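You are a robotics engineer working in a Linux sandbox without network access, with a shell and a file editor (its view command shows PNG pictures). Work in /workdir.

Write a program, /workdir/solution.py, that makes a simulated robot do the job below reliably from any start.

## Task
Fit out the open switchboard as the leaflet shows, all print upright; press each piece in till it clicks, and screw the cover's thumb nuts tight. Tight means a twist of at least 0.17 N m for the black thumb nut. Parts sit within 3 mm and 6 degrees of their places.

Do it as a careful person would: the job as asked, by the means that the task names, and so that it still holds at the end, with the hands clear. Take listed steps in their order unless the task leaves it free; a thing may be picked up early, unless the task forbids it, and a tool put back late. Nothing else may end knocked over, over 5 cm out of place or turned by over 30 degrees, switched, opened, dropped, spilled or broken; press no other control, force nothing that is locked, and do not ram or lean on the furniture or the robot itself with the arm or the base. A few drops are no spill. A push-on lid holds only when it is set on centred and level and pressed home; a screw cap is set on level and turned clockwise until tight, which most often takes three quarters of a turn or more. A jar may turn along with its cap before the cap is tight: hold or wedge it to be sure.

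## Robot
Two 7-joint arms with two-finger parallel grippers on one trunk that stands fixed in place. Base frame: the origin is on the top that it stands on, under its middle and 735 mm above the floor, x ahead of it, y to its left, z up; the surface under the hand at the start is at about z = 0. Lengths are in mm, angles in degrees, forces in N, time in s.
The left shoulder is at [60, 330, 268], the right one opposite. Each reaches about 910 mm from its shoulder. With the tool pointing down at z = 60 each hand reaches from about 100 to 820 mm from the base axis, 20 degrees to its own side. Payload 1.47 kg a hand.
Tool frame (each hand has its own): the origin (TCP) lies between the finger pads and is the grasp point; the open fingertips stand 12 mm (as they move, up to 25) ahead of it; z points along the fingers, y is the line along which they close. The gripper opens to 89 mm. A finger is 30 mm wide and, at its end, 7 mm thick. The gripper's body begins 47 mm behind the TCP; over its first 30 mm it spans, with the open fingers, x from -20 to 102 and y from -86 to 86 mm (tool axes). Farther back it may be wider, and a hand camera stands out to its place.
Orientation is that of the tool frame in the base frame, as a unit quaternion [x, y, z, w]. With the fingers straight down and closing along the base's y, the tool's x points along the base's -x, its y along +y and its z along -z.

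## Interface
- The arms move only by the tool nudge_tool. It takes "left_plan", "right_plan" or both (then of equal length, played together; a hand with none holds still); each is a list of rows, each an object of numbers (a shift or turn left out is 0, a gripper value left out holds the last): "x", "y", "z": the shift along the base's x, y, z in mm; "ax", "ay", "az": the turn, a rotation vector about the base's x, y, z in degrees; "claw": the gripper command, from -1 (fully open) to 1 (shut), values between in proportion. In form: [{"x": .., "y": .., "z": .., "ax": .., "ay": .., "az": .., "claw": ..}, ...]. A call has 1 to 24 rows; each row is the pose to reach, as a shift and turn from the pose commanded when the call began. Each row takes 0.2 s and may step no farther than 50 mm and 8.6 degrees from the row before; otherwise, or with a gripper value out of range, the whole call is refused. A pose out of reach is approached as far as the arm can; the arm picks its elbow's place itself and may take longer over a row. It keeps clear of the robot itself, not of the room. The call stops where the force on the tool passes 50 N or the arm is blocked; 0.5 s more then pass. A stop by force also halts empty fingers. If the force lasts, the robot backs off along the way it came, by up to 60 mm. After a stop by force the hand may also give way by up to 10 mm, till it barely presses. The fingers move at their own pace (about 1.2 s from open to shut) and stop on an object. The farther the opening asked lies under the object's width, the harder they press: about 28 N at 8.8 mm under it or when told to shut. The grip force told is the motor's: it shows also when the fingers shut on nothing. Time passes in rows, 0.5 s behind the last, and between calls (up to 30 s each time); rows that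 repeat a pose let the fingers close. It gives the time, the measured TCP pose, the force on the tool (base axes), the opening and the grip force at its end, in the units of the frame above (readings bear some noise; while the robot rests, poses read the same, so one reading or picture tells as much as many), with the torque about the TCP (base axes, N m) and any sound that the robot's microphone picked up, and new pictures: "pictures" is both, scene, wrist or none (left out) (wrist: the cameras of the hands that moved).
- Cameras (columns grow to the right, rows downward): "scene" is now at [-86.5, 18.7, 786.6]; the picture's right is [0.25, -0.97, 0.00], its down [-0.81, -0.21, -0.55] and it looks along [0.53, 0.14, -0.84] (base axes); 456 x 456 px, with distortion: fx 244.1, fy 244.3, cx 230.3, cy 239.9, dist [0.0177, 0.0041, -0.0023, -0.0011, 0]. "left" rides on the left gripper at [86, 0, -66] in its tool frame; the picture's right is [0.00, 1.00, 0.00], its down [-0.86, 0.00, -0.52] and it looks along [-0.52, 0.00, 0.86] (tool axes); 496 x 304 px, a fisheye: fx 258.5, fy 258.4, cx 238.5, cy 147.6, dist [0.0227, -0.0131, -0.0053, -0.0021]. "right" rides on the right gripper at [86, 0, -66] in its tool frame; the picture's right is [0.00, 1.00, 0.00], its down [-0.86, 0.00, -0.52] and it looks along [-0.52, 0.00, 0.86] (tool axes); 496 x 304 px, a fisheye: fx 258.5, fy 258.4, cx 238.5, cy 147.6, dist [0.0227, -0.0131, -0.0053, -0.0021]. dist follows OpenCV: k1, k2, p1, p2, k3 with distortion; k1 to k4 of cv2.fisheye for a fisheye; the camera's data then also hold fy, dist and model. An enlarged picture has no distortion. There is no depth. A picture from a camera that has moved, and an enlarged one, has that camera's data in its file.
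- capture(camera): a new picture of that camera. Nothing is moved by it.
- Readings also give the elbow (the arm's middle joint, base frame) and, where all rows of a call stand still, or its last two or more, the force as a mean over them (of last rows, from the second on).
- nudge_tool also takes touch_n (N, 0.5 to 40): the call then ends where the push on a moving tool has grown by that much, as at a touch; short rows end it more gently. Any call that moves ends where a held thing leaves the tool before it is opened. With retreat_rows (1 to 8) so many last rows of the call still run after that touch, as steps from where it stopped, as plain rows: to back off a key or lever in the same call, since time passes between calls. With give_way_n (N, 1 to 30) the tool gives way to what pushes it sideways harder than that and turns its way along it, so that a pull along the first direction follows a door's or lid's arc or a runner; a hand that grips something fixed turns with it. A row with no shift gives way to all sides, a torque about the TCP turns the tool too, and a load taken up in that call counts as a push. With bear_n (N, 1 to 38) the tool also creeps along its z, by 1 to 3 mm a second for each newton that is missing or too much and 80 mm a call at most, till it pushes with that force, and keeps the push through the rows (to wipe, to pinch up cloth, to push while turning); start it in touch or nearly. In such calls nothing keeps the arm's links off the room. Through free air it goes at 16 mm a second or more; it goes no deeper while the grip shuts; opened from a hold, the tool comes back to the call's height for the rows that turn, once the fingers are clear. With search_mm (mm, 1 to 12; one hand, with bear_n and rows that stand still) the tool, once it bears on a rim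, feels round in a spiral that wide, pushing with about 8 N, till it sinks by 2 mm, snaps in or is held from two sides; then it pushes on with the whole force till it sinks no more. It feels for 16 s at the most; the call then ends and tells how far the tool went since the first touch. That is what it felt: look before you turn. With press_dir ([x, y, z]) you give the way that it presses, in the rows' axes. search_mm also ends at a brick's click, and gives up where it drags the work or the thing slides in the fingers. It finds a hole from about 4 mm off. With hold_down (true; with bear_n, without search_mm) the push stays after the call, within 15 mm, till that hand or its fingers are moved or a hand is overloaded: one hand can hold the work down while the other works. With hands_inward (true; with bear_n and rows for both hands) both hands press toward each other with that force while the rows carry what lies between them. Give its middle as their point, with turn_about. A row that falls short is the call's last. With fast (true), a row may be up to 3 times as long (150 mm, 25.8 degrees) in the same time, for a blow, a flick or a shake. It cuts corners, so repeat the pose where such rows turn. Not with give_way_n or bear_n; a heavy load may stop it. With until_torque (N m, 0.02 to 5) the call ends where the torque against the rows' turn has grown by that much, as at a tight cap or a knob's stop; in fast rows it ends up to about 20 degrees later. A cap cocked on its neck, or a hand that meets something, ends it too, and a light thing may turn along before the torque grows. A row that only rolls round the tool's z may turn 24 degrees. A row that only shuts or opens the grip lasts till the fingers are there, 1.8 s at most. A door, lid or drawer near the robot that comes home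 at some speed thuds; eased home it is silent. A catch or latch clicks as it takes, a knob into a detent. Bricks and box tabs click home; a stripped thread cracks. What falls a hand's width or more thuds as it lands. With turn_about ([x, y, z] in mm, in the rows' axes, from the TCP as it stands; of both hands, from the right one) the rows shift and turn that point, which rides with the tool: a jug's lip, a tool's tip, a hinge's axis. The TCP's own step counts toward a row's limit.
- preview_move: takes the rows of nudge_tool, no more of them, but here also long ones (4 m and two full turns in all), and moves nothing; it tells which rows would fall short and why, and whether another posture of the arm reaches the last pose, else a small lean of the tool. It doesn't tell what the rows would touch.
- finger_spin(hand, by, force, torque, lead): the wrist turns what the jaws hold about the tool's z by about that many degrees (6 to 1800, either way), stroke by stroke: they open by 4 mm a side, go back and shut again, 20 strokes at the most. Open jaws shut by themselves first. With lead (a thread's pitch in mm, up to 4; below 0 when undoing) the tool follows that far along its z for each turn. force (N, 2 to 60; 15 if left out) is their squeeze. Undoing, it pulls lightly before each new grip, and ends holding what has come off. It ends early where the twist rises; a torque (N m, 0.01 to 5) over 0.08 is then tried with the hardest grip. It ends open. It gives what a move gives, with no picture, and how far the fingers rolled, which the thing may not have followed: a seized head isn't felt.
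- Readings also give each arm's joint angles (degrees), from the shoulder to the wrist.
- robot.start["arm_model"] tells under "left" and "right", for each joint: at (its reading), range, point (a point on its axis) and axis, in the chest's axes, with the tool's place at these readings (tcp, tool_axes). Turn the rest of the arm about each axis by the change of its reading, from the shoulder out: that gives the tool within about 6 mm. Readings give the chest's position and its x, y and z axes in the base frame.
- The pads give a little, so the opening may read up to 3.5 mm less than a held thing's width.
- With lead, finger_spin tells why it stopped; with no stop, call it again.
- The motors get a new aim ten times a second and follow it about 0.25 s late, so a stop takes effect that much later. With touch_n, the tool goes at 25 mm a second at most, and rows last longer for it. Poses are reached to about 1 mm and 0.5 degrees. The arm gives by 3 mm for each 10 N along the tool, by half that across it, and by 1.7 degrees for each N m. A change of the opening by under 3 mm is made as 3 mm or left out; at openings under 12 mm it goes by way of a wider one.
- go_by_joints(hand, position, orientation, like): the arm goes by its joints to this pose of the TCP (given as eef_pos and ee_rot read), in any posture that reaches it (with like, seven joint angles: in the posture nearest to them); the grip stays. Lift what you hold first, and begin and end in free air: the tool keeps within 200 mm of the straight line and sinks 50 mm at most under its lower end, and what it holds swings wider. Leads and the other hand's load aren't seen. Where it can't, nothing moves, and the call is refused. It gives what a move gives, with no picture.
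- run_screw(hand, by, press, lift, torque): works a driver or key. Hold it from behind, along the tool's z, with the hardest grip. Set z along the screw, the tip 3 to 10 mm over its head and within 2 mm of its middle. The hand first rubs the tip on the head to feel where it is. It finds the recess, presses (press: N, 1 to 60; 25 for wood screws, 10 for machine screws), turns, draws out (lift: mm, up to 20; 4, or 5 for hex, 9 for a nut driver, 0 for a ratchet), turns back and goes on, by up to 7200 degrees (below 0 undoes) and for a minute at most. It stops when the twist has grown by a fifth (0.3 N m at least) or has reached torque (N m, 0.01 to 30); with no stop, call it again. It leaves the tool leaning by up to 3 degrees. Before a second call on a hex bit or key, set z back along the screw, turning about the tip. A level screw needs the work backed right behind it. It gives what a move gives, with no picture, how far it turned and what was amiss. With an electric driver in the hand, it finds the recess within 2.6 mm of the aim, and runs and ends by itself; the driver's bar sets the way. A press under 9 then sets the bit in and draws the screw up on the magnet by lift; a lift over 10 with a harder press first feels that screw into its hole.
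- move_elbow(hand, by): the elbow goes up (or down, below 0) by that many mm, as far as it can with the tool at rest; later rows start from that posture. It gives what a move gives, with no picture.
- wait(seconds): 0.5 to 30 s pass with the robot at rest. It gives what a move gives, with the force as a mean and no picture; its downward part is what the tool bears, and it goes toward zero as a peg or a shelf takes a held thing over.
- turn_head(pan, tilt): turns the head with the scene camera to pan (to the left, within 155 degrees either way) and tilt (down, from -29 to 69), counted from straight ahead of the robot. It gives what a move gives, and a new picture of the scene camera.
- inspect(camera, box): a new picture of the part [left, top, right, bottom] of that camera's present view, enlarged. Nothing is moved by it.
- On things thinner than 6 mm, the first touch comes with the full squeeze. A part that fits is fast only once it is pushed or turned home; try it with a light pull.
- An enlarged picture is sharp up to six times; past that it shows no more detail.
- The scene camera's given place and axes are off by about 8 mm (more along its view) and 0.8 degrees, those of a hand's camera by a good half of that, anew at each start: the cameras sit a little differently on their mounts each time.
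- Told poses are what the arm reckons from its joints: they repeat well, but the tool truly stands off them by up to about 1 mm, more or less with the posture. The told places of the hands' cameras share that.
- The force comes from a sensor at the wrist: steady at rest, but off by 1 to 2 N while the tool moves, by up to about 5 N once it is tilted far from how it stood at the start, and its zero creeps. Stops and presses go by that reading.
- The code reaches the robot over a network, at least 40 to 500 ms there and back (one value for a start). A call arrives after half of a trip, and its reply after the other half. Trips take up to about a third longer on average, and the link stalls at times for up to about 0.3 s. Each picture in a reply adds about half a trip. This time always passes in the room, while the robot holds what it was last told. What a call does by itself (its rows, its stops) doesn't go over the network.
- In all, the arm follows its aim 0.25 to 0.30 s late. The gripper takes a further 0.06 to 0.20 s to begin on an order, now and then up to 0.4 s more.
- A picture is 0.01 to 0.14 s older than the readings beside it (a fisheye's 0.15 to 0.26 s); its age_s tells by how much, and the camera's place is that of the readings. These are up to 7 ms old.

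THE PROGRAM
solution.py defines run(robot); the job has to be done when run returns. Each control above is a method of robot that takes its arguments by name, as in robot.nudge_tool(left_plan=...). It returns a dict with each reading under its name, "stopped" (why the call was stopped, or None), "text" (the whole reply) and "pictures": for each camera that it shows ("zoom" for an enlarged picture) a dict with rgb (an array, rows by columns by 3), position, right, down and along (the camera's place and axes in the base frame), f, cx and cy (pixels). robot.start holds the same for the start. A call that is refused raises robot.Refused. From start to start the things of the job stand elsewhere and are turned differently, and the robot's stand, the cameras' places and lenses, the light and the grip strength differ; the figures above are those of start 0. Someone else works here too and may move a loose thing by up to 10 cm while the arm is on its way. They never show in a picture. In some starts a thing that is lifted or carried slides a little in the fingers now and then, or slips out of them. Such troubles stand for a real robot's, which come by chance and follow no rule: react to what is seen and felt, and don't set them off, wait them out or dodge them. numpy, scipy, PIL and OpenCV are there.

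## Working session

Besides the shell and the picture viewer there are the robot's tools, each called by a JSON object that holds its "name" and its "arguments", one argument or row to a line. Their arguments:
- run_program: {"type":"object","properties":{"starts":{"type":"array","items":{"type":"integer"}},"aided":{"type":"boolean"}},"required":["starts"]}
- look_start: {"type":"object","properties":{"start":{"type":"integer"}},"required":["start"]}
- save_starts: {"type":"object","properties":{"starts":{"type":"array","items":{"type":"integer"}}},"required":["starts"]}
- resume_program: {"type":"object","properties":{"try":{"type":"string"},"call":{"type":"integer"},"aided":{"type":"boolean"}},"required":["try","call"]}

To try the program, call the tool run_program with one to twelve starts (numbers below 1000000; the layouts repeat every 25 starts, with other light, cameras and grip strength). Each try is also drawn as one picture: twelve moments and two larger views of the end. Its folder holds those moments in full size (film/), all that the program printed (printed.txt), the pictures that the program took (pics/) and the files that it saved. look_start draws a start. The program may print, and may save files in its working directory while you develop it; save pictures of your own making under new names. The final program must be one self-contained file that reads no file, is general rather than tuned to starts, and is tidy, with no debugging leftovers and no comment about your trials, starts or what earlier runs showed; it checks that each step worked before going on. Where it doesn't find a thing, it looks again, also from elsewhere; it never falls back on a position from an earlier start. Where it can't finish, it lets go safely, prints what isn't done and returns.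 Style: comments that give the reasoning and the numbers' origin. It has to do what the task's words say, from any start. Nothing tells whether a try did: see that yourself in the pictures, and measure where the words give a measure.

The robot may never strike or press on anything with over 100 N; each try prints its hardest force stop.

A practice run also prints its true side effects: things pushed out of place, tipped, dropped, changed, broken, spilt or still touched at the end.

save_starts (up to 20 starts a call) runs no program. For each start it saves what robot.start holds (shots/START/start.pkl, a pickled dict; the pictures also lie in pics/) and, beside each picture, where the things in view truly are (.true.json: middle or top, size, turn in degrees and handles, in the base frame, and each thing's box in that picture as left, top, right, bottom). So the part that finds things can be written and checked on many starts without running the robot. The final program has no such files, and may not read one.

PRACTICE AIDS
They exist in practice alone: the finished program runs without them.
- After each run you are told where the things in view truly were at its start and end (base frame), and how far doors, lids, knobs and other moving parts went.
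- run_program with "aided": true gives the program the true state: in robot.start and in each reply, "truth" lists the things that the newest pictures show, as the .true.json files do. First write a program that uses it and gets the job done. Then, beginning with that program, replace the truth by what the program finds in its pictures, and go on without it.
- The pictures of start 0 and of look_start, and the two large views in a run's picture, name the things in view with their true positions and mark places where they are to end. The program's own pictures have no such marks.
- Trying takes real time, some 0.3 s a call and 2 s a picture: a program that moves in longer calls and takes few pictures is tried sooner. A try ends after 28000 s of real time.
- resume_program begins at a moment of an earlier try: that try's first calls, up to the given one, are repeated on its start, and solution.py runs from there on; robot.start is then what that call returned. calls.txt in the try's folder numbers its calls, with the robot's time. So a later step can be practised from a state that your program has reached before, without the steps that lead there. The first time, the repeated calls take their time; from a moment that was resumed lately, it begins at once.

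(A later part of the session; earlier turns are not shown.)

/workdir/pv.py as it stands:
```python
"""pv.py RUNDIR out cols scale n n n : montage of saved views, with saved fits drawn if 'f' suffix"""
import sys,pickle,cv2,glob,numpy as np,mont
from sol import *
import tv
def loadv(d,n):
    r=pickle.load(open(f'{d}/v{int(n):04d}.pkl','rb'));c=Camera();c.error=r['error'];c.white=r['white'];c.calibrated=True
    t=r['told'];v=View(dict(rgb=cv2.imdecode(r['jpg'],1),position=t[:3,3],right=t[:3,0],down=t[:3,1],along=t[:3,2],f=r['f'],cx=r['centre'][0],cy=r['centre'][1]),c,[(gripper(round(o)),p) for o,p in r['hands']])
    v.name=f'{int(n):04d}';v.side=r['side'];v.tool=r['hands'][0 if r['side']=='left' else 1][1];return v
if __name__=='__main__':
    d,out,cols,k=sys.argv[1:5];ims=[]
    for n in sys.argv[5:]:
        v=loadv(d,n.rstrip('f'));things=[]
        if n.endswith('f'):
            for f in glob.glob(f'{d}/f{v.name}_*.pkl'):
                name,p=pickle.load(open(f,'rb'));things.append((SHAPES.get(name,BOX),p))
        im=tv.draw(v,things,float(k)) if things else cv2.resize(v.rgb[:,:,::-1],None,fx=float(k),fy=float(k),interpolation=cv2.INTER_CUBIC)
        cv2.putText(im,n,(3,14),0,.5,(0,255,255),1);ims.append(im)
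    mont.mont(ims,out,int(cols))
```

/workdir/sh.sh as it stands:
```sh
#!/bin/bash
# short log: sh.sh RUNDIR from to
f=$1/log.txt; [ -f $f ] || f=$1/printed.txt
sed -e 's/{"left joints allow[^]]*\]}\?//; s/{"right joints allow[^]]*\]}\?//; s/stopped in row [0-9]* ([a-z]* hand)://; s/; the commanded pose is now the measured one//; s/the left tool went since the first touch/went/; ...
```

{"name": "run_program", "arguments": {
  "starts": [99,85,94,90]
}}

```text
start 99: the program ran to its end; ended at 1659 s after 607 calls; force stops 0; side effects: none; picture: runs/032_start99/film.png
truly, at the start (base frame, mm): grey front cover middle [772.0, 568.0, 11.0], turned 138.0 degrees; cable entry plate middle [847.0, 350.0, 17.0], turned 62.0 degrees; red main switch middle [150.0, 227.0, 18.0], turned -26.0 degrees; black leakage switch middle [357.0, 31.0, 18.0], turned 49.0 degrees; surge protector base middle [223.0, 193.0, 28.0], turned 44.0 degrees; orange surge cartridge middle [606.0, 230.0, 7.0], turned -150.0 degrees; orange surge cartridge middle [295.0, -4.0, 7.0], turned -81.0 degrees; green circuit breaker middle [456.0, 50.0, 38.0], turned 35.0 degrees; green circuit breaker middle [287.0, 221.0, 38.0], turned 47.0 degrees; blue circuit breaker middle [501.0, 83.0, 38.0], turned 30.0 degrees; yellow circuit breaker middle [380.0, 142.0, 38.0], turned 44.0 degrees; blue circuit breaker middle [425.0, 163.0, 38.0], turned 58.0 degrees; yellow circuit breaker middle [328.0, 239.0, 38.0], turned 35.0 degrees; blue neutral bar middle [386.0, -68.0, 5.0], turned 32.0 degrees; green earth bar middle [571.0, 148.0, 5.0], turned -97.0 degrees; black thumb nut middle [656.0, 490.0, 9.0], turned 9.0 degrees
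truly, at the end (base frame, mm): grey front cover middle [509.0, 368.0, 64.0], turned 45.0 degrees; cable entry plate middle [444.0, 432.0, 35.0], turned 45.0 degrees; red main switch middle [432.0, 291.0, 45.0], turned 45.0 degrees; black leakage switch middle [458.0, 316.0, 45.0], turned 45.0 degrees; surge protector base middle [483.0, 342.0, 35.0], turned -135.0 degrees; orange surge cartridge middle [489.0, 348.0, 56.0], turned -136.0 degrees; orange surge cartridge middle [477.0, 336.0, 56.0], turned 44.0 degrees; green circuit breaker middle [503.0, 361.0, 45.0], turned 45.0 degrees; green circuit breaker middle [515.0, 374.0, 45.0], turned 45.0 degrees; blue circuit breaker middle [554.0, 413.0, 45.0], turned 44.0 degrees; yellow circuit breaker middle [541.0, 400.0, 45.0], turned 44.0 degrees; blue circuit breaker middle [528.0, 387.0, 45.0], turned 45.0 degrees; yellow circuit breaker middle [567.0, 426.0, 45.0], turned 44.0 degrees; blue neutral bar middle [404.0, 353.0, 37.0], turned 45.0 degrees; green earth bar middle [524.0, 473.0, 37.0], turned 45.0 degrees; black thumb nut middle [580.0, 503.0, 65.0], turned 172.0 degrees
twist 0.5:0.110 1.4:0.130 2.6:0.250 3.3:0.360
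twist 0.8:0.170 1.5:0.160 2.3:0.220 3.6:0.210 4.3:0.210 5.6:0.140 6.2:0.330 7.4:0.200 8.3:0.260 9.5:0.340
fitted 19 troubles 4 real 2720

start 85: the program ran to its end; ended at 1580 s after 641 calls; force stops 0; side effects: none; picture: runs/032_start85/film.png
truly, at the start (base frame, mm): grey front cover middle [803.0, 566.0, 11.0], turned 135.0 degrees; cable entry plate middle [792.0, 289.0, 17.0], turned -137.0 degrees; red main switch middle [345.0, 77.0, 38.0], turned 45.0 degrees; black leakage switch middle [309.0, 7.0, 18.0], turned 93.0 degrees; surge protector base middle [181.0, 238.0, 18.0], turned -125.0 degrees; orange surge cartridge middle [344.0, -92.0, 7.0], turned -16.0 degrees; orange surge cartridge middle [571.0, 191.0, 7.0], turned -69.0 degrees; green circuit breaker middle [430.0, 23.0, 38.0], turned 36.0 degrees; green circuit breaker middle [284.0, 228.0, 38.0], turned 46.0 degrees; blue circuit breaker middle [493.0, 90.0, 38.0], turned 35.0 degrees; yellow circuit breaker middle [366.0, 157.0, 38.0], turned 41.0 degrees; blue circuit breaker middle [414.0, 177.0, 38.0], turned 44.0 degrees; yellow circuit breaker middle [301.0, 296.0, 38.0], turned 46.0 degrees; blue neutral bar middle [248.0, 135.0, 5.0], turned -132.0 degrees; green earth bar middle [655.0, 279.0, 5.0], turned 100.0 degrees; black thumb nut middle [509.0, 163.0, 9.0], turned 42.0 degrees
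truly, at the end (base frame, mm): grey front cover middle [508.0, 367.0, 64.0], turned 45.0 degrees; red main switch middle [432.0, 291.0, 45.0], turned 45.0 degrees; black leakage switch middle [458.0, 316.0, 45.0], turned 45.0 degrees; surge protector base middle [483.0, 342.0, 35.0], turned 45.0 degrees; orange surge cartridge middle [477.0, 336.0, 56.0], turned 45.0 degrees; orange surge cartridge middle [489.0, 348.0, 56.0], turned 44.0 degrees; green circuit breaker middle [503.0, 361.0, 45.0], turned 45.0 degrees; green circuit breaker middle [515.0, 374.0, 45.0], turned 45.0 degrees; blue circuit breaker middle [528.0, 387.0, 45.0], turned 44.0 degrees; yellow circuit breaker middle [541.0, 400.0, 45.0], turned 44.0 degrees; blue circuit breaker middle [554.0, 413.0, 45.0], turned 45.0 degrees; yellow circuit breaker middle [567.0, 426.0, 45.0], turned 45.0 degrees; blue neutral bar middle [404.0, 353.0, 37.0], turned 45.0 degrees; green earth bar middle [524.0, 473.0, 37.0], turned 45.0 degrees; black thumb nut middle [374.0, 296.0, 65.0], turned 133.0 degrees; white blanking piece middle [579.0, 438.0, 62.0], turned 45.0 degrees
twist 0.8:0.210 1.6:0.140 2.5:0.220 3.7:0.240 4.5:0.230 5.7:0.280 6.5:0.240 7.7:0.260 8.4:0.380
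twist 0.7:0.210 1.7:0.250 2.6:0.220 3.8:0.270 4.5:0.210 5.6:0.270 6.7:0.270 7.7:0.340
fitted 19 troubles 7 real 2594

start 94: the program ran to its end; ended at 1219 s after 374 calls; force stops 0; side effects: none; picture: runs/032_start94/film.png
truly, at the start (base frame, mm): grey front cover middle [712.0, 622.0, 11.0], turned 135.0 degrees; cable entry plate middle [778.0, 305.0, 5.0], turned -105.0 degrees; red main switch middle [377.0, 53.0, 18.0], turned 174.0 degrees; black leakage switch middle [145.0, 236.0, 18.0], turned 123.0 degrees; surge protector base middle [271.0, 95.0, 18.0], turned 141.0 degrees; orange surge cartridge middle [293.0, -16.0, 7.0], turned 23.0 degrees; orange surge cartridge middle [210.0, 146.0, 7.0], turned 109.0 degrees; green circuit breaker middle [457.0, 48.0, 38.0], turned 45.0 degrees; green circuit breaker middle [305.0, 218.0, 38.0], turned 43.0 degrees; blue circuit breaker middle [498.0, 68.0, 38.0], turned 39.0 degrees; yellow circuit breaker middle [380.0, 125.0, 38.0], turned 45.0 degrees; blue circuit breaker middle [411.0, 175.0, 38.0], turned 65.0 degrees; yellow circuit breaker middle [328.0, 271.0, 38.0], turned 53.0 degrees; blue neutral bar middle [599.0, 194.0, 5.0], turned -37.0 degrees; green earth bar middle [531.0, 114.0, 5.0], turned -76.0 degrees; black thumb nut middle [823.0, 388.0, 9.0], turned 20.0 degrees
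truly, at the end (base frame, mm): grey front cover middle [712.0, 622.0, 11.0], turned 135.0 degrees; cable entry plate middle [778.0, 305.0, 5.0], turned -105.0 degrees; red main switch middle [377.0, 53.0, 18.0], turned 174.0 degrees; black leakage switch middle [145.0, 236.0, 18.0], turned 123.0 degrees; surge protector base middle [271.0, 95.0, 18.0], turned 141.0 degrees; orange surge cartridge middle [293.0, -16.0, 7.0], turned 23.0 degrees; orange surge cartridge middle [210.0, 146.0, 7.0], turned 109.0 degrees; green circuit breaker middle [457.0, 48.0, 38.0], turned 45.0 degrees; green circuit breaker middle [305.0, 218.0, 38.0], turned 43.0 degrees; blue circuit breaker middle [498.0, 68.0, 38.0], turned 39.0 degrees; yellow circuit breaker middle [380.0, 125.0, 38.0], turned 45.0 degrees; blue circuit breaker middle [411.0, 175.0, 38.0], turned 65.0 degrees; yellow circuit breaker middle [328.0, 271.0, 38.0], turned 53.0 degrees; blue neutral bar middle [404.0, 353.0, 37.0], turned 45.0 degrees; green earth bar middle [524.0, 473.0, 37.0], turned 45.0 degrees; black thumb nut middle [539.0, 144.0, 9.0], turned 89.0 degrees
fitted 2 troubles 22 real 2225

start 90: the program ran to its end; ended at 1616 s after 598 calls; force stops 0; side effects: none; picture: runs/032_start90/film.png
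truly, at the start (base frame, mm): grey front cover middle [692.0, 675.0, 11.0], turned 133.0 degrees; cable entry plate middle [778.0, 377.0, 17.0], turned 140.0 degrees; red main switch middle [281.0, 155.0, 38.0], turned 35.0 degrees; black leakage switch middle [106.0, 227.0, 18.0], turned 131.0 degrees; surge protector base middle [276.0, 21.0, 18.0], turned 78.0 degrees; orange surge cartridge middle [446.0, 4.0, 7.0], turned 135.0 degrees; orange surge cartridge middle [319.0, -125.0, 7.0], turned 12.0 degrees; green circuit breaker middle [366.0, 62.0, 38.0], turned 11.0 degrees; green circuit breaker middle [304.0, 363.0, 38.0], turned 8.0 degrees; blue circuit breaker middle [534.0, 109.0, 38.0], turned 30.0 degrees; yellow circuit breaker middle [392.0, 122.0, 38.0], turned 44.0 degrees; blue circuit breaker middle [421.0, 162.0, 38.0], turned 46.0 degrees; yellow circuit breaker middle [346.0, 257.0, 38.0], turned 34.0 degrees; blue neutral bar middle [605.0, 215.0, 5.0], turned 73.0 degrees; green earth bar middle [674.0, 303.0, 5.0], turned -90.0 degrees; black thumb nut middle [664.0, 513.0, 9.0], turned 5.0 degrees
truly, at the end (base frame, mm): grey front cover middle [508.0, 368.0, 64.0], turned 45.0 degrees; cable entry plate middle [444.0, 432.0, 35.0], turned -135.0 degrees; red main switch middle [432.0, 291.0, 45.0], turned 45.0 degrees; black leakage switch middle [458.0, 316.0, 45.0], turned 45.0 degrees; surge protector base middle [483.0, 342.0, 35.0], turned 45.0 degrees; orange surge cartridge middle [490.0, 349.0, 56.0], turned 45.0 degrees; orange surge cartridge middle [477.0, 336.0, 56.0], turned 45.0 degrees; green circuit breaker middle [503.0, 361.0, 45.0], turned 45.0 degrees; green circuit breaker middle [515.0, 374.0, 45.0],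 turned 45.0 degrees; blue circuit breaker middle [528.0, 387.0, 45.0], turned 45.0 degrees; yellow circuit breaker middle [541.0, 400.0, 45.0], turned 44.0 degrees; blue circuit breaker middle [554.0, 413.0, 45.0], turned 44.0 degrees; yellow circuit breaker middle [567.0, 426.0, 45.0], turned 44.0 degrees; blue neutral bar middle [404.0, 353.0, 37.0], turned 45.0 degrees; green earth bar middle [524.0, 473.0, 37.0], turned 45.0 degrees; black thumb nut middle [374.0, 296.0, 65.0], turned -179.0 degrees
twist 0.7:0.220 1.6:0.150 2.5:0.310 3.5:0.230 4.3:0.190 5.5:0.290 6.5:0.290 7.6:0.270 8.4:0.270 9.5:0.240 10.6:0.370
twist 0.4:0.150 1.5:0.180 2.3:0.110 3.6:0.270 4.3:0.370
fitted 19 troubles 3 real 2677
```

```bash
cd /workdir; cat runs/032_start94/printed.txt; ./sh.sh runs/032_start94 0 400 210 | grep -E "PICK|TROUBLE|INSERT|HANDOVER|PUTDOWN|SURVEY|DRAG|FALLEN|sure" | head -80
```

```text
fitted 2 troubles 22 real 2225
[0] SURVEY
[43] sure blue bar 0.18
[43] PICK blue bar right [599.8 194.4 5.5] score 0.82 merit -0.18 w 64.0 o 78.0 z [ 2.3 3. -9.3]
[49] HANDOVER
[57] INSERT blue bar real 253 cpu 20
[70] TROUBLE At the blue bar: the blue bar didn't click.
[71] PUTDOWN
[79] sure blue bar 0.22
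[79] PICK blue bar left [384.5 -47.7 10.6] score 2.00 merit 1.00 w 11 o 25 z [ -0. -0. -10.]
[86] INSERT blue bar real 376 cpu 21
[97] TROUBLE At the blue bar: the blue bar didn't click.
[98] PUTDOWN
[108] sure blue bar 0.11
[108] PICK blue bar left [599.1 170.4 10.6] score 2.00 merit 1.00 w 11 o 25 z [ -0. -0. -10.]
[115] INSERT blue bar real 503 cpu 22
[127] sure green bar 0.24
[127] PICK green bar right [530.9 114.3 5.5] score 1.25 merit 0.35 w 64.0 o 78.0 z [ 0. 0. -10.]
[133] HANDOVER
[141] INSERT green bar real 623 cpu 23
[154] TROUBLE At the green bar: the green bar didn't click.
[155] PUTDOWN
[165] sure green bar 0.09
[165] PICK green bar left [540.7 146.3 10.6] score 2.00 merit 1.00 w 11 o 25 z [ 0. -0. -10.]
[172] INSERT green bar real 742 cpu 24
[183] PICK entry plate left [779.3 304.6 5. ] score 0.96 merit 0.06 w 80.0 o 89.0 z [ -0. 0. -10.]
[187] TROUBLE At the entry plate: the left hand stopped short: the force on the tool changed by as much as was asked; the commanded pose now lies on the row's line, as far along as the tool got.
[196] PICK entry plate left [779.8 304.1 5. ] score -0.04 merit 0.06 w 80.0 o 89.0 z [ -0. 0. -10.]
[200] TROUBLE At the entry plate: the left hand stopped short: the force on the tool changed by as much as was asked; the commanded pose now lies on the row's line, as far along as the tool got.
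[209] PICK entry plate left [779.7 303.9 5. ] score -1.04 merit 0.06 w 80.0 o 89.0 z [ -0. 0. -10.]
[213] TROUBLE At the entry plate: the left hand stopped short: the force on the tool changed by as much as was asked; the commanded pose now lies on the row's line, as far along as the tool got.
[222] PICK entry plate left [779.8 304.5 5. ] score -3.04 merit 0.06 w 80.0 o 89.0 z [ -0. 0. -10.]
[226] TROUBLE At the entry plate: the left hand stopped short: the force on the tool changed by as much as was asked; the commanded pose now lies on the row's line, as far along as the tool got.
[235] PICK entry plate left [779.8 304.2 5. ] score -5.04 merit 0.06 w 80.0 o 89.0 z [ -0. 0. -10.]
[239] TROUBLE At the entry plate: the left hand stopped short: the force on the tool changed by as much as was asked; the commanded pose now lies on the row's line, as far along as the tool got.
[248] PICK entry plate left [779.8 304.2 5. ] score -7.04 merit 0.06 w 80.0 o 89.0 z [ -0. 0. -10.]
[252] TROUBLE At the entry plate: the left hand stopped short: the force on the tool changed by as much as was asked; the commanded pose now lies on the row's line, as far along as the tool got.
[261] PICK nut left [824.2 386.9 8.5] score 1.01 merit 0.01 w 25.0 o 39.0 z [ 3.5 1.3 -9.3]
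[267] PUTDOWN
[272] TROUBLE At the entry plate: there is no room to take the entry plate.
[280] TROUBLE At the entry plate: there is no room to take the entry plate.
[288] TROUBLE At the entry plate: there is no room to take the entry plate.
[296] TROUBLE At the entry plate: there is no room to take the entry plate.
[304] TROUBLE At the entry plate: there is no room to take the entry plate.
[312] TROUBLE At the entry plate: there is no room to take the entry plate.
[320] TROUBLE At the entry plate: there is no room to take the entry plate.
[328] TROUBLE At the entry plate: there is no room to take the entry plate.
[336] TROUBLE At the entry plate: there is no room to take the entry plate.
[344] TROUBLE At the entry plate: there is no room to take the entry plate.
[352] TROUBLE At the entry plate: there is no room to take the entry plate.
[358] TROUBLE At the entry plate: there is no room to take the entry plate.
[366] TROUBLE At the entry plate: there is no room to take the entry plate.
```

View /workdir/runs/032_start94/film.png

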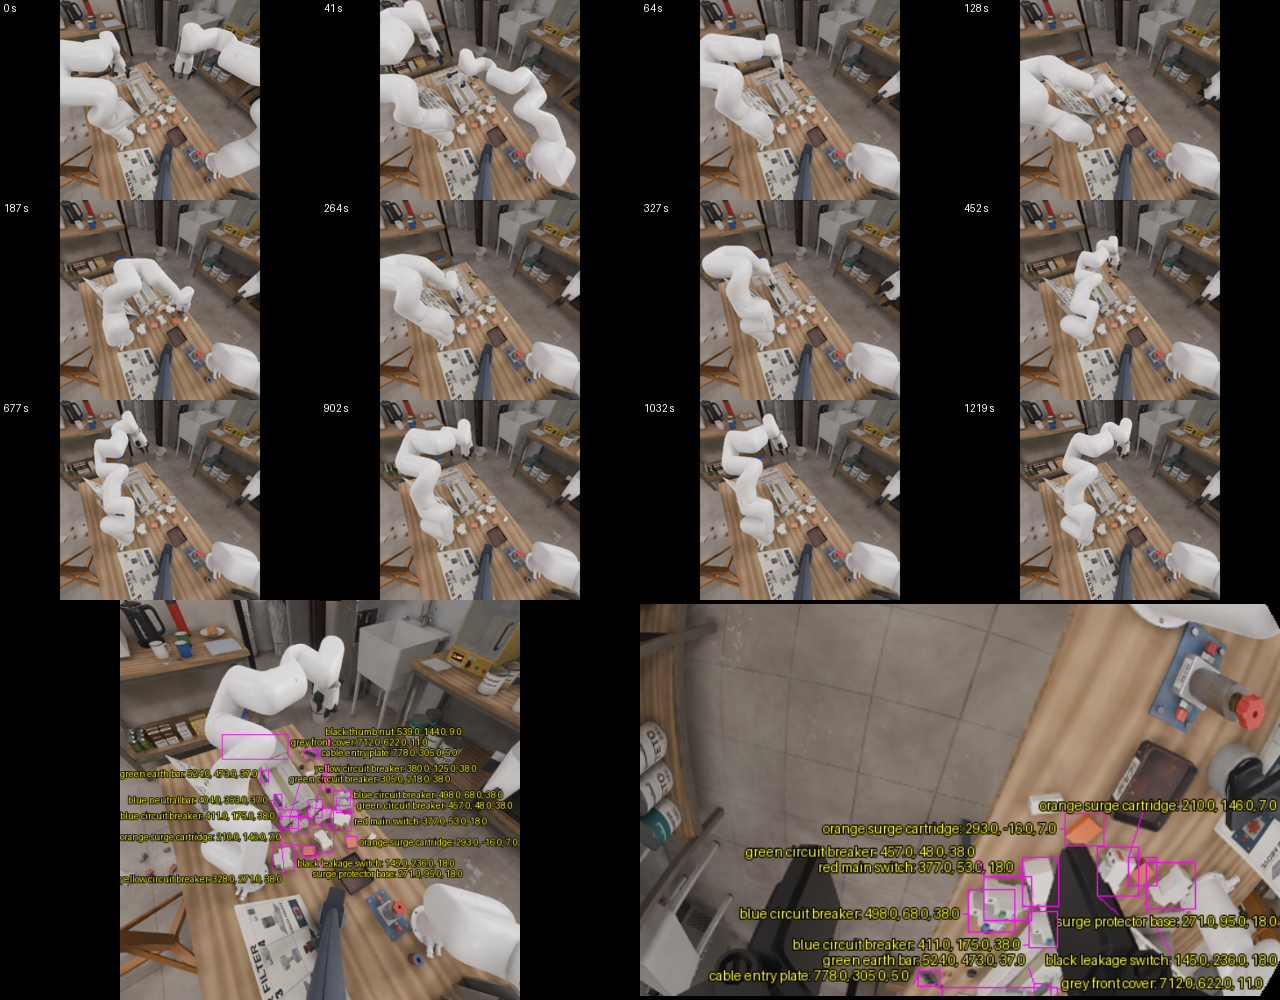

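```bash
cd /workdir; ./sh.sh runs/032_start94 57 127 220 | grep -v go_by_ | head -100
```

```text
[57] t125 r [359.6 41.2 183.1] [-337.1 -124.6 183.1] F [-0.2, 0.1, -0.7] o 72.9 g 0.1 
[57] INSERT blue bar real 253 cpu 20
[61] sight blue bar 0.79 col 0.68 tool on piece [1. 1.6 1. ] [ 0.6 -0.1 0.5]
[61] fit aim box 0.65 shift [-0.2 -1.1 -0. ] turn [ 0. -0. 0.]
[62] t136 l T8 [402.7 351.7 78.6] [-87.3 64.8 78.6] F [0.2, 0.1, 0.0] o 10.8 g 27.8 
[62] miss [-0.2 -0.7 -0.2] [ 0. -0. 0.3]
[63] sight blue bar 0.86 col 0.60 tool on piece [0.8 1.5 1.7] [ 0.3 -0.3 -0. ]
[63] fit aim box 0.72 shift [ 0.1 0.3 -0.1] turn [ 0. -0. 0.1]
[64] t139 l T5 [403.8 352. 58.4] [-86.3 64.2 58.4] F [-0.4, -0.4, 1.3] o 10.8 g 27.5 TOUCH 
[64] miss [ 0.7 -0.4 4.3] [ 0.1 -0. 0.1]
[65] t141 l {'bear_n': 10, 'give_way_n': 2} [403.9 352.1 58.1] [-86.1 64.2 58.1] F [-2.5, 0.4, 11.0] o 10.8 g 27.9 
[66] t144 l {'bear_n': 20, 'give_way_n': 2} [403.7 352.2 58. ] [-86.2 64.4 58. ] F [-2.0, -0.3, 20.3] o 10.8 g 27.5 
[67] t146 l {'bear_n': 30, 'give_way_n': 2} [403.9 352.6 57.4] [-85.8 64.5 57.4] F [-1.5, 0.8, 29.9] o 10.8 g 28.0 
[68] t148 l {'bear_n': 36, 'give_way_n': 2} [403.9 352.6 57.4] [-85.8 64.5 57.4] F [0.3, 2.1, 34.3] o 10.8 g 27.9 
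[69] t151 l {'bear_n': 1, 'give_way_n': 1} [402.8 353.1 57.6] [-86.2 65.7 57.6] F [2.5, 0.6, 2.0] o 10.8 g 28.1 
[70] t153 l T15 [401.3 352.7 66.9] [-87.5 66.5 66.9] F [0.2, -0.1, -0.1] o 10.8 g 28.0 
[70] miss [-1.5 -0.4 -0.7] [-0.1 0.2 -0. ]
[70] TROUBLE At the blue bar: the blue bar didn't click.
[71] t154 l [401.2 352.5 131.5] [-87.8 66.4 131.5] F [0.1, 0.0, -0.1] o 10.8 g 28.1 
[71] PUTDOWN
[72] sight blue bar 0.87 col 0.57 tool on piece [0.3 1.7 1.8] [-0.3 -0.6 0. ]
[74] t163 l T4 [383.4 -46.3 31.3] [-382.1 -203.3 31.3] F [0.0, 0.1, 0.8] o 10.8 g 27.8 TOUCH 
[74] miss [0.2 0.1 3.5] [-0.1 -0.1 -0.1]
[75] t165 l {'open': 20.0} [382.6 -48. 31.2] [-383.8 -204. 31.2] F [0.1, 0.2, 0.1] o 19.5 g 0.0 
[76] t167 l [380.8 -48.4 133.9] [-385.4 -203. 133.9] F [-0.1, 0.4, 0.1] o 19.5 g 0.1 
[79] sure blue bar 0.22
[79] PICK blue bar left [384.5 -47.7 10.6] score 2.00 merit 1.00 w 11 o 25 z [ -0. -0. -10.]
[82] t181 l {'open': 25.0} [384.9 -47. 134.3] [-381.5 -204.9 134.3] F [0.4, 0.0, 0.3] o 24.9 g 0.1 
[84] t186 l T8 [385. -47.3 32.6] [-381.6 -205.2 32.6] F [0.2, 0.1, 0.1] o 24.9 g 0.0 
[84] miss [ 0.1 -0.1 -0. ] [ 0.1 -0.3 0. ]
[85] t188 l {'open': 0.0} [385. -47.3 32.6] [-381.6 -205.2 32.6] F [0.2, 0.2, 0.2] o 10.8 g 28.2 
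[86] t191 l [384.6 -48. 132.1] [-382.4 -205.4 132.1] F [0.5, -0.1, -0.1] o 10.8 g 27.5 
[86] INSERT blue bar real 376 cpu 21
[88] sight blue bar 0.76 col 0.64 tool on piece [ 0.9 2.3 -2.4] [ 0.9 -8.6 0.9]
[88] fit aim box 0.62 shift [-0. -1.5 0.6] turn [ 0. -0. -0.]
[89] t197 l T8 [402.2 350.1 83.2] [-88.7 64. 83.2] F [0.2, 0.1, -0.1] o 10.8 g 27.8 
[89] miss [ 1.2 -1. 0.6] [-0.1 0.3 -0. ]
[90] sight blue bar 0.77 col 0.59 tool on piece [-0.4 1.6 -2.2] [ 0.1 -8.9 0.6]
[90] fit aim box 0.65 shift [-0.5 0.9 -0.5] turn [ 0.1 -0.1 0.2]
[91] t200 l T5 [402.8 351.1 63.6] [-87.6 64.3 63.6] F [0.3, -0.1, 1.2] o 10.8 g 27.4 TOUCH 
[91] miss [ 1.2 -0.1 5.7] [ 0.1 -0.2 -0.1]
[92] t202 l {'bear_n': 10, 'give_way_n': 2} [403.9 352.2 62.4] [-86.1 64.3 62.4] F [-0.5, -0.7, 8.8] o 10.8 g 28.0 
[93] t205 l {'bear_n': 20, 'give_way_n': 2} [404.4 352.5 60.8] [-85.5 64.1 60.8] F [-3.2, -1.9, 20.6] o 10.8 g 27.3 
[94] t207 l {'bear_n': 30, 'give_way_n': 2} [404.2 352.4 60.5] [-85.7 64.2 60.5] F [-5.3, -2.7, 31.0] o 10.8 g 28.0 
[95] t210 l {'bear_n': 36, 'give_way_n': 2} [404. 352.1 59.9] [-86.1 64.1 59.9] F [-6.5, -4.4, 37.0] o 10.8 g 28.0 
[96] t212 l {'bear_n': 1, 'give_way_n': 1} [401.9 351.6 60.4] [-87.9 65.3 60.4] F [2.6, 1.3, 0.2] o 10.8 g 28.0 
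[97] t214 l T15 [400.9 351.4 69.4] [-88.7 65.8 69.4] F [0.4, -0.2, 0.0] o 10.8 g 27.3 
[97] miss [-1. -0.2 -1. ] [-0. 0.1 -0.1]
[97] TROUBLE At the blue bar: the blue bar didn't click.
[98] t216 l [400.6 351.4 134.8] [-89. 66. 134.8] F [0.3, -0.1, -0.3] o 10.8 g 28.3 
[98] PUTDOWN
[99] sight blue bar 0.81 col 0.61 tool on piece [-0.4 1.8 -0.5] [-0.2 -7.2 0.1]
[101] t224 l T4 [598. 169.9 32.8] [ -77.4 -201.9 32.8] F [0.2, -0.1, 0.5] o 10.8 g 28.2 TOUCH 
[101] miss [-0. 0.1 2.9] [-0.1 -0. 0.1]
[102] t226 l {'open': 20.0} [598. 169.9 32.7] [ -77.4 -201.9 32.7] F [0.1, -0.3, 0.1] o 19.5 g 0.2 
[103] t227 l [584.6 170.7 133.3] [ -86.4 -191.9 133.3] F [0.1, -0.7, -0.1] o 19.5 g 0.1 
[108] sure blue bar 0.11
[108] PICK blue bar left [599.1 170.4 10.6] score 2.00 merit 1.00 w 11 o 25 z [ -0. -0. -10.]
[111] t243 l {'open': 25.0} [599. 170.3 134.3] [ -76.5 -202.3 134.3] F [0.4, 0.0, 0.4] o 24.9 g 0.0 
[113] t248 l T8 [600.1 169.5 32. ] [ -76.2 -203.6 32. ] F [0.5, -0.2, 0.2] o 24.9 g 0.0 
[113] miss [ 0.2 0.2 -0.6] [-0.1 -0. -0.1]
[114] t250 l {'open': 0.0} [600. 169.5 32. ] [ -76.3 -203.6 32. ] F [0.5, -0.3, 0.4] o 10.8 g 28.1 
[115] t252 l [599.5 169.2 131.9] [ -76.9 -203.4 131.9] F [0.4, -0.3, -0.4] o 10.8 g 28.2 
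[115] INSERT blue bar real 503 cpu 22
[117] sight blue bar 0.86 col 0.70 tool on piece [-0.6 1.6 0.4] [0.3 0.1 0.4]
[117] fit aim box 0.66 shift [-0.2 -0.8 0.1] turn [ 0. -0. 0.]
[118] t259 l T8 [404.6 352.9 78.5] [-85.1 64.3 78.5] F [0.0, -0.1, -0.5] o 10.8 g 27.6 
[118] miss [ 0.3 -1.1 -0.5] [-0.1 0. 0.3]
[119] sight blue bar 0.89 col 0.59 tool on piece [-0.3 1.7 0.5] [ 0.1 0.5 -0.2]
[119] fit aim box 0.71 shift [-0.1 0.2 -0.2] turn [0. 0. 0.2]
[120] t261 l T5 [405. 354. 59.2] [-84. 64.8 59.2] F [-0.2, -0.5, 1.6] o 10.8 g 27.8 TOUCH 
[120] miss [0.9 0.4 4.4] [-0.1 0. -0.4]
[121] t264 l {'bear_n': 10, 'give_way_n': 2} [405.1 353.8 59. ] [-84.1 64.5 59. ] F [-1.6, -0.5, 9.4] o 10.8 g 27.7 
[122] t266 l {'bear_n': 20, 'give_way_n': 2} [404.7 353.8 57.9] [-84.4 64.8 57.9] F [-2.3, -1.2, 19.9] o 10.8 g 27.8 {'heard': 'snap'}
[123] t269 l {'bear_n': 1, 'give_way_n': 1} [404.8 353.7 57.9] [-84.4 64.7 57.9] F [0.5, 0.1, 0.6] o 10.8 g 27.4 
[124] t271 l {'open': 20.0} [403.5 353.2 57.7] [-85.6 65.3 57.7] F [0.3, 0.2, 0.3] o 19.5 g 0.0 
[125] t272 l [403.3 354.2 134.4] [-85.1 66.1 134.4] F [0.9, 0.1, 0.6] o 19.5 g 0.0 
[127] sure green bar 0.24
[127] PICK green bar right [530.9 114.3 5.5] score 1.25 merit 0.35 w 64.0 o 78.0 z [ 0. 0. -10.]
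```

```bash
cd /workdir; ./sh.sh runs/032_start94 183 262 220 | grep -E "T8|miss|PICK" | cut -c1-170| head -40; python3 pv.py runs/032_start94 v/a.png 3 0.9 $(ls runs/032_start94/v0[12]*.pkl | sed 's/.*v0*\([0-9]*\).pkl/\1/' | awk '$1>183' | head -6)
```

```text
[183] PICK entry plate left [779.3 304.6 5. ] score 0.96 merit 0.06 w 80.0 o 89.0 z [ -0. 0. -10.]
[187] t416 l T8 [771.6 307.5 28.1] [ 142.6 -227.1 28.1] F [0.3, -1.1, 1.7] o 88.8 g 0.1 TOUCH 
[187] miss [ 0.4 1.1 10.9] [ 0.3 -0. 0.2]
[196] search 1s missing [] cover [714. 622. 11.] [0 0 1] 0.88; nut [824. 387. 8.] [0 0 1] 1.00; cartridge [294. -16. 7.] [-1 0 0] 0.07; cartridge [211. 145. 7.] [1 0 0] 0
[196] PICK entry plate left [779.8 304.1 5. ] score -0.04 merit 0.06 w 80.0 o 89.0 z [ -0. 0. -10.]
[200] t450 l T8 [771.4 306.3 28. ] [ 141.6 -227.8 28. ] F [-0.6, -0.7, 1.5] o 88.8 g 0.6 TOUCH 
[200] miss [ 0.4 -0.1 10.8] [ 0.3 -0. -0.1]
[209] search 1s missing [] cover [714. 622. 11.] [0 0 1] 0.88; nut [824. 387. 9.] [0 0 1] 1.00; cartridge [294. -16. 7.] [-1 0 0] 0.07; cartridge [211. 145. 7.] [1 0 0] 0
[209] PICK entry plate left [779.7 303.9 5. ] score -1.04 merit 0.06 w 80.0 o 89.0 z [ -0. 0. -10.]
[213] t482 l T8 [770.8 306.1 28.1] [ 141.1 -227.5 28.1] F [-0.3, -1.1, 1.2] o 88.8 g 0.2 TOUCH 
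[213] miss [ 0. -0.2 10.9] [ 0.6 -0.5 0.4]
[222] search 1s missing [] cover [714. 622. 11.] [0 0 1] 0.88; nut [824. 387. 9.] [0 0 1] 1.00; cartridge [294. -16. 7.] [-1 0 0] 0.07; cartridge [211. 145. 7.] [1 0 0] 0
[222] PICK entry plate left [779.8 304.5 5. ] score -3.04 merit 0.06 w 80.0 o 89.0 z [ -0. 0. -10.]
[226] t512 l T8 [773.2 307.8 27.9] [ 144. -228. 27.9] F [-1.3, -0.5, 2.1] o 89.1 g 0.5 TOUCH 
[226] miss [ 1. 0.7 10.7] [-0. -0.2 -0.1]
[235] search 1s missing [] cover [714. 622. 11.] [0 0 1] 0.88; nut [824. 387. 9.] [0 0 1] 1.00; cartridge [294. -16. 7.] [-1 0 0] 0.07; cartridge [211. 145. 7.] [1 0 0] 0
[235] PICK entry plate left [779.8 304.2 5. ] score -5.04 merit 0.06 w 80.0 o 89.0 z [ -0. 0. -10.]
[239] t540 l T8 [772.1 306.6 28.3] [ 142.4 -228.1 28.3] F [-0.7, -0.8, 1.7] o 88.8 g 0.3 TOUCH 
[239] miss [-0.1 -0.3 11.1] [ 0.3 -0. 0. ]
[248] search 1s missing [] cover [714. 622. 11.] [0 0 1] 0.88; nut [824. 387. 9.] [0 0 1] 1.00; cartridge [294. -16. 7.] [-1 0 0] 0.07; cartridge [211. 145. 7.] [1 0 0] 0
[248] PICK entry plate left [779.8 304.2 5. ] score -7.04 merit 0.06 w 80.0 o 89.0 z [ -0. 0. -10.]
[252] t570 l T8 [773.3 307.1 27.8] [ 143.6 -228.6 27.8] F [-0.5, -0.8, 1.8] o 88.8 g 0.1 TOUCH 
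[252] miss [ 0.8 0.7 10.6] [ 0.3 -0.2 -0. ]
[261] search 1s missing [] cover [714. 622. 11.] [0 0 1] 0.88; nut [824. 387. 9.] [0 0 1] 1.00; cartridge [294. -16. 7.] [-1 0 0] 0.07; cartridge [211. 145. 7.] [1 0 0] 0
[261] PICK nut left [824.2 386.9 8.5] score 1.01 merit 0.01 w 25.0 o 39.0 z [ 3.5 1.3 -9.3]
```

View /workdir/v/a.png

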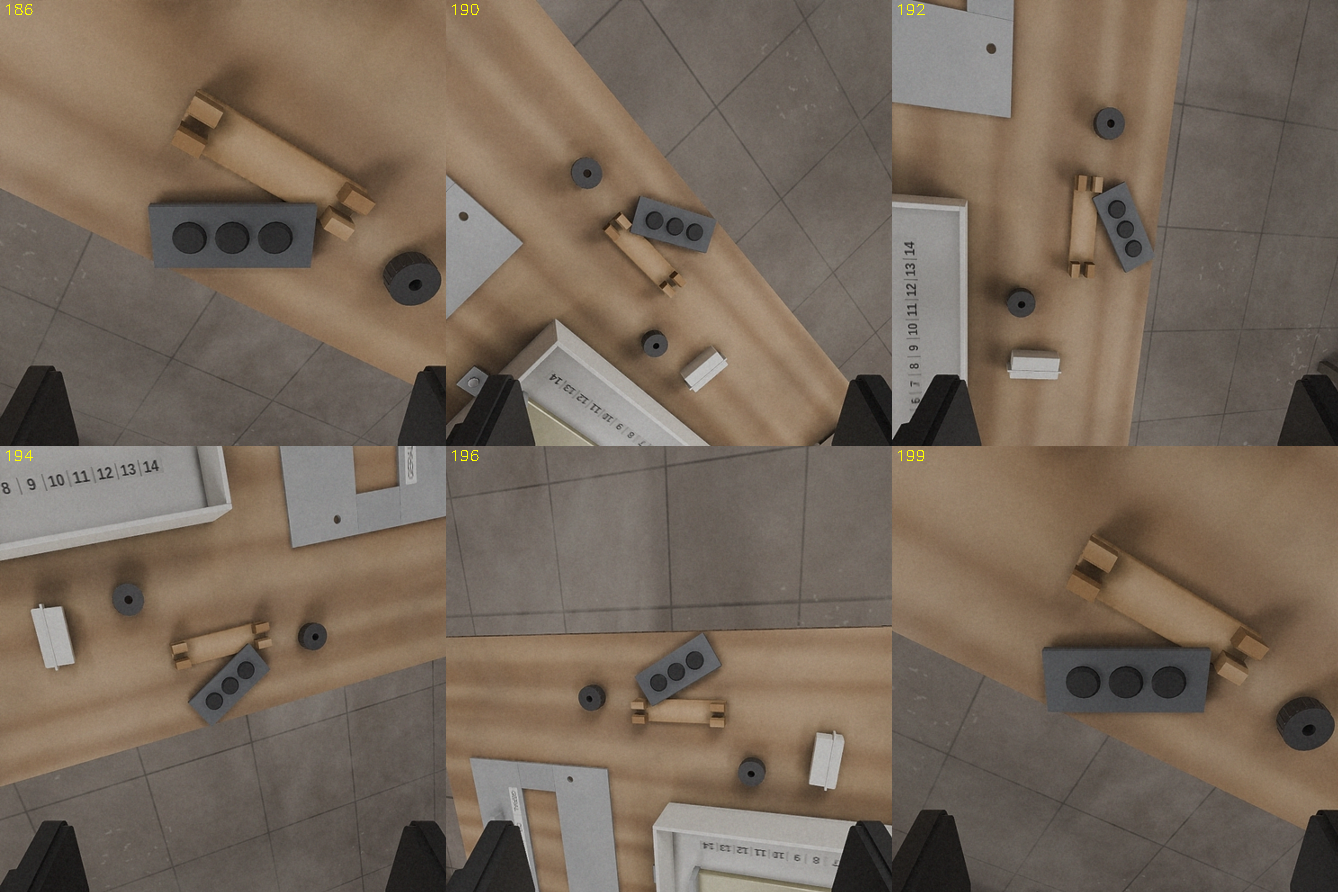

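```bash
cd /workdir; ./sh.sh runs/032_start94 141 183 200 | grep -v go_by_ | head -60; grep "\] box" runs/032_start*/log.txt; python3 pv.py runs/032_start94 v/a.png 3 1.0 63f 90f 119f 63 90 119
```

```text
[141] t313 r [360.1 33.4 182. ] [-342.3 -130.4 182. ] F [-0.2, 0.0, -0.8] o 72.9 g 0.1 
[141] INSERT green bar real 623 cpu 23
[145] sight green bar 0.82 col 0.71 tool on piece [-0.6 1.4 1.4] [ 0.4 -0. 0.5]
[145] fit aim box 0.65 shift [-0.2 -1. -0.1] turn [ 0. -0. 0.2]
[146] t324 l T8 [524.3 473.6 78.4] [84.9 65.1 78.4] F [0.3, -0.4, 0.0] o 10.8 g 27.3 
[146] miss [-0.2 -0.3 -0.1] [ 0.1 0.2 -0.1]
[147] sight green bar 0.88 col 0.64 tool on piece [-0.9 1.7 2.1] [-0. -0.1 -0. ]
[147] fit aim box 0.74 shift [-0. -0. -0.] turn [-0. -0. 0.]
[148] t327 l T5 [525.2 473.8 58.4] [85.7 64.6 58.4] F [0.5, -0.5, 1.1] o 10.8 g 28.4 TOUCH 
[148] miss [ 0.7 -0.4 4.5] [-0.2 -0.1 -0. ]
[149] t329 l {'bear_n': 10, 'give_way_n': 2} [525.3 473.8 58.1] [85.8 64.6 58.1] F [-1.3, -1.2, 10.5] o 10.8 g 28.0 
[150] t332 l {'bear_n': 20, 'give_way_n': 2} [525.1 473.7 57.7] [85.6 64.6 57.7] F [-1.5, -1.4, 19.5] o 10.8 g 28.1 
[151] t334 l {'bear_n': 30, 'give_way_n': 2} [525.1 473.8 57.3] [85.6 64.7 57.3] F [-3.7, -0.7, 30.8] o 10.8 g 28.0 
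[152] t337 l {'bear_n': 36, 'give_way_n': 2} [525. 473.9 57.3] [85.6 64.9 57.3] F [-0.7, 0.5, 35.7] o 10.8 g 28.1 
[153] t339 l {'bear_n': 1, 'give_way_n': 1} [523.9 473.7 58.9] [84.7 65.5 58.9] F [1.7, 0.2, 2.4] o 10.8 g 28.1 
[154] t341 l T15 [522.9 473.5 67.5] [83.9 66.1 67.5] F [0.0, -0.2, -0.5] o 10.8 g 28.1 
[154] miss [-1. -0.2 -1.4] [-0. 0.1 -0. ]
[154] TROUBLE At the green bar: the green bar didn't click.
[155] t343 l [522.4 473.1 131.4] [ 83.2 66.1 131.4] F [0.3, -0.2, -0.2] o 10.8 g 27.5 
[155] PUTDOWN
[156] sight green bar 0.87 col 0.67 tool on piece [-1.4 1.8 2.1] [-0.5 -0.6 -0. ]
[158] t350 l T4 [540.9 145.9 31.2] [-134.8 -178.5 31.2] F [0.2, 0.1, 0.8] o 10.8 g 27.7 TOUCH 
[158] miss [-0.4 0.3 3.6] [-0.2 -0.1 -0. ]
[159] t352 l {'open': 20.0} [541.8 146.1 31.3] [-134. -179. 31.3] F [-0.2, -0.2, 0.0] o 19.5 g 0.1 
[160] t353 l [540. 146.1 133.8] [-135.3 -177.8 133.8] F [-0.2, -0.3, -0.5] o 19.5 g 0.1 
[165] sure green bar 0.09
[165] PICK green bar left [540.7 146.3 10.6] score 2.00 merit 1.00 w 11 o 25 z [ 0. -0. -10.]
[168] t368 l {'open': 25.0} [540.4 146.7 133.5] [-134.6 -177.6 133.5] F [0.1, -0.4, 0.1] o 24.9 g 0.1 
[170] t374 l T8 [541.8 144.8 33.3] [-135. -179.9 33.3] F [0.0, -0.2, 0.1] o 24.9 g 0.1 
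[170] miss [ 0.3 -0.5 0.7] [0.1 0.1 0.2]
[171] t375 l {'open': 0.0} [541.8 144.8 33.3] [-135. -179.9 33.3] F [0.1, -0.4, 0.0] o 10.8 g 27.8 
[172] t377 l [541.7 144.9 133.2] [-135. -179.8 133.2] F [0.1, 0.1, -0.5] o 10.8 g 27.8 
[172] INSERT green bar real 742 cpu 24
[174] sight green bar 0.85 col 0.61 tool on piece [-0.6 1.3 0.1] [0.1 0.3 0.2]
[174] fit aim box 0.64 shift [-0.2 -0.7 -0.1] turn [ 0. -0. 0.2]
[175] t384 l T8 [524.2 474.3 80.9] [85.3 65.7 80.9] F [0.1, -0.4, -0.2] o 10.8 g 28.2 
[175] miss [-0.4 0.1 0.5] [ 0.2 -0. -0. ]
[176] sight green bar 0.87 col 0.61 tool on piece [-0.6 1.7 0.4] [ 0.2 0.4 -0.2]
[176] fit aim box 0.73 shift [ 0. -0.4 0.1] turn [ 0. -0. 0.]
[177] t387 l T5 [525.3 474.4 60.7] [86.2 65. 60.7] F [-0.2, -0.5, 0.8] o 10.8 g 27.5 TOUCH 
[177] miss [0.6 0.2 4.4] [ 0. -0.2 0.1]
[178] t389 l {'bear_n': 10, 'give_way_n': 2} [525.3 474.3 60.5] [86.1 64.9 60.5] F [-2.2, -1.4, 10.4] o 10.8 g 27.9 
[179] t392 l {'bear_n': 20, 'give_way_n': 2} [525. 473.9 60.1] [85.6 64.9 60.1] F [-0.2, -0.8, 18.1] o 10.8 g 28.0 
[180] t394 l {'bear_n': 30, 'give_way_n': 2} [524.6 473.7 59.5] [85.2 65. 59.5] F [-3.1, -0.4, 31.5] o 10.8 g 27.7 {'heard': 'snap'}
[181] t397 l {'bear_n': 1, 'give_way_n': 1} [524.5 473.7 59.5] [85.1 65.1 59.5] F [2.5, 0.4, 1.9] o 10.8 g 27.9 
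[182] t398 l {'open': 20.0} [523.2 473.3 58.7] [83.9 65.7 58.7] F [0.0, -0.1, 0.0] o 19.5 g 0.1 
[183] t399 l [521.6 472.9 134.5] [ 82.5 66.6 134.5] F [0.3, -0.5, 0.0] o 19.5 g 0.0 
[183] PICK entry plate left [779.3 304.6 5. ] score 0.96 merit 0.06 w 80.0 o 89.0 z [ -0. 0. -10.]
runs/032_start85/log.txt:[41] box [509.5 366.4   0. ] [ 0.   0.  44.9] [(array([-6.9, -1.2,  0.2]), array([-3.1,  0.1, -0.1])), (array([8. , 1.5, 7.8]), array([ 1.3, -0.1,  5.7]))]
runs/032_start90/log.txt:[41] box [509.2 368.6   0. ] [ 0.   0.  45.1] [(array([-4.7, -2.6,  0.5]), array([-1.6,  1.5, -1.9])), (array([ 4.3, -3. ,  2.7]), array([-4.2, -1.8, -1.6]))]
runs/032_start94/log.txt:[41] box [510.2 367.5   0. ] [ 0.   0.  44.9] [(array([-4.3, -2. , -6.5]), array([-3.3, -0.7,  1.1])), (array([ 3.4,  2.4, 12.3]), array([-3.1, -0.5,  2. ]))]
runs/032_start99/log.txt:[41] box [508.2 368.3   0. ] [ 0.  0. 45.] [(array([-0.1,  1.1, -1.5]), array([-1.2,  2. ,  1.4])), (array([-0.4, -4.7, -3.8]), array([-1. , -4.3,  2.1]))]
```

View /workdir/v/a.png

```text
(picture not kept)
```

```bash
cd /workdir; for r in 99 85 90; do echo == $r; ./sh.sh runs/032_start$r 0 900 150 | grep -E "TROUBLE|DRAG"; grep -c snap runs/032_start$r/log.txt; done; echo; grep -h "didn't click" runs/02[4-9]*/log.txt runs/03*/log.txt | cut -d' ' -f2- | sort | uniq -c
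```

```text
== 99
[234] TROUBLE At the cartridge: the cartridge sits badly in the fingers.
[399] TROUBLE At the cover: the cover has left the fingers.
[493] TROUBLE At the blank: the right hand stopped short: the force on the tool changed by as much as was asked; the commanded pose now lies on the ro
[513] TROUBLE At the blank: the left hand stopped short: the force on the tool changed by as much as was asked; the commanded pose now lies on the row
15
== 85
[187] TROUBLE At the surge base: the right hand stopped short: None.
[202] TROUBLE At the surge base: it found no way there; nothing moved.
[205] TROUBLE At the surge base: it found no way there; nothing moved.
[208] TROUBLE At the surge base: it found no way there; nothing moved.
[212] TROUBLE At the surge base: the right hand stopped short: None.
[229] TROUBLE At the surge base: the right hand stopped short: None.
[246] TROUBLE At the surge base: the right hand stopped short: None.
15
== 90
[84] TROUBLE At the blue bar: the blue bar didn't click.
[158] TROUBLE At the entry plate: the left hand stopped short: the force on the tool changed by as much as was asked; the commanded pose now lies on t
[171] TROUBLE At the entry plate: the left hand stopped short: the force on the tool changed by as much as was asked; the commanded pose now lies on t
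15

      3 TROUBLE At the blue bar: the blue bar didn't click.
      1 TROUBLE At the green bar: the green bar didn't click.
```

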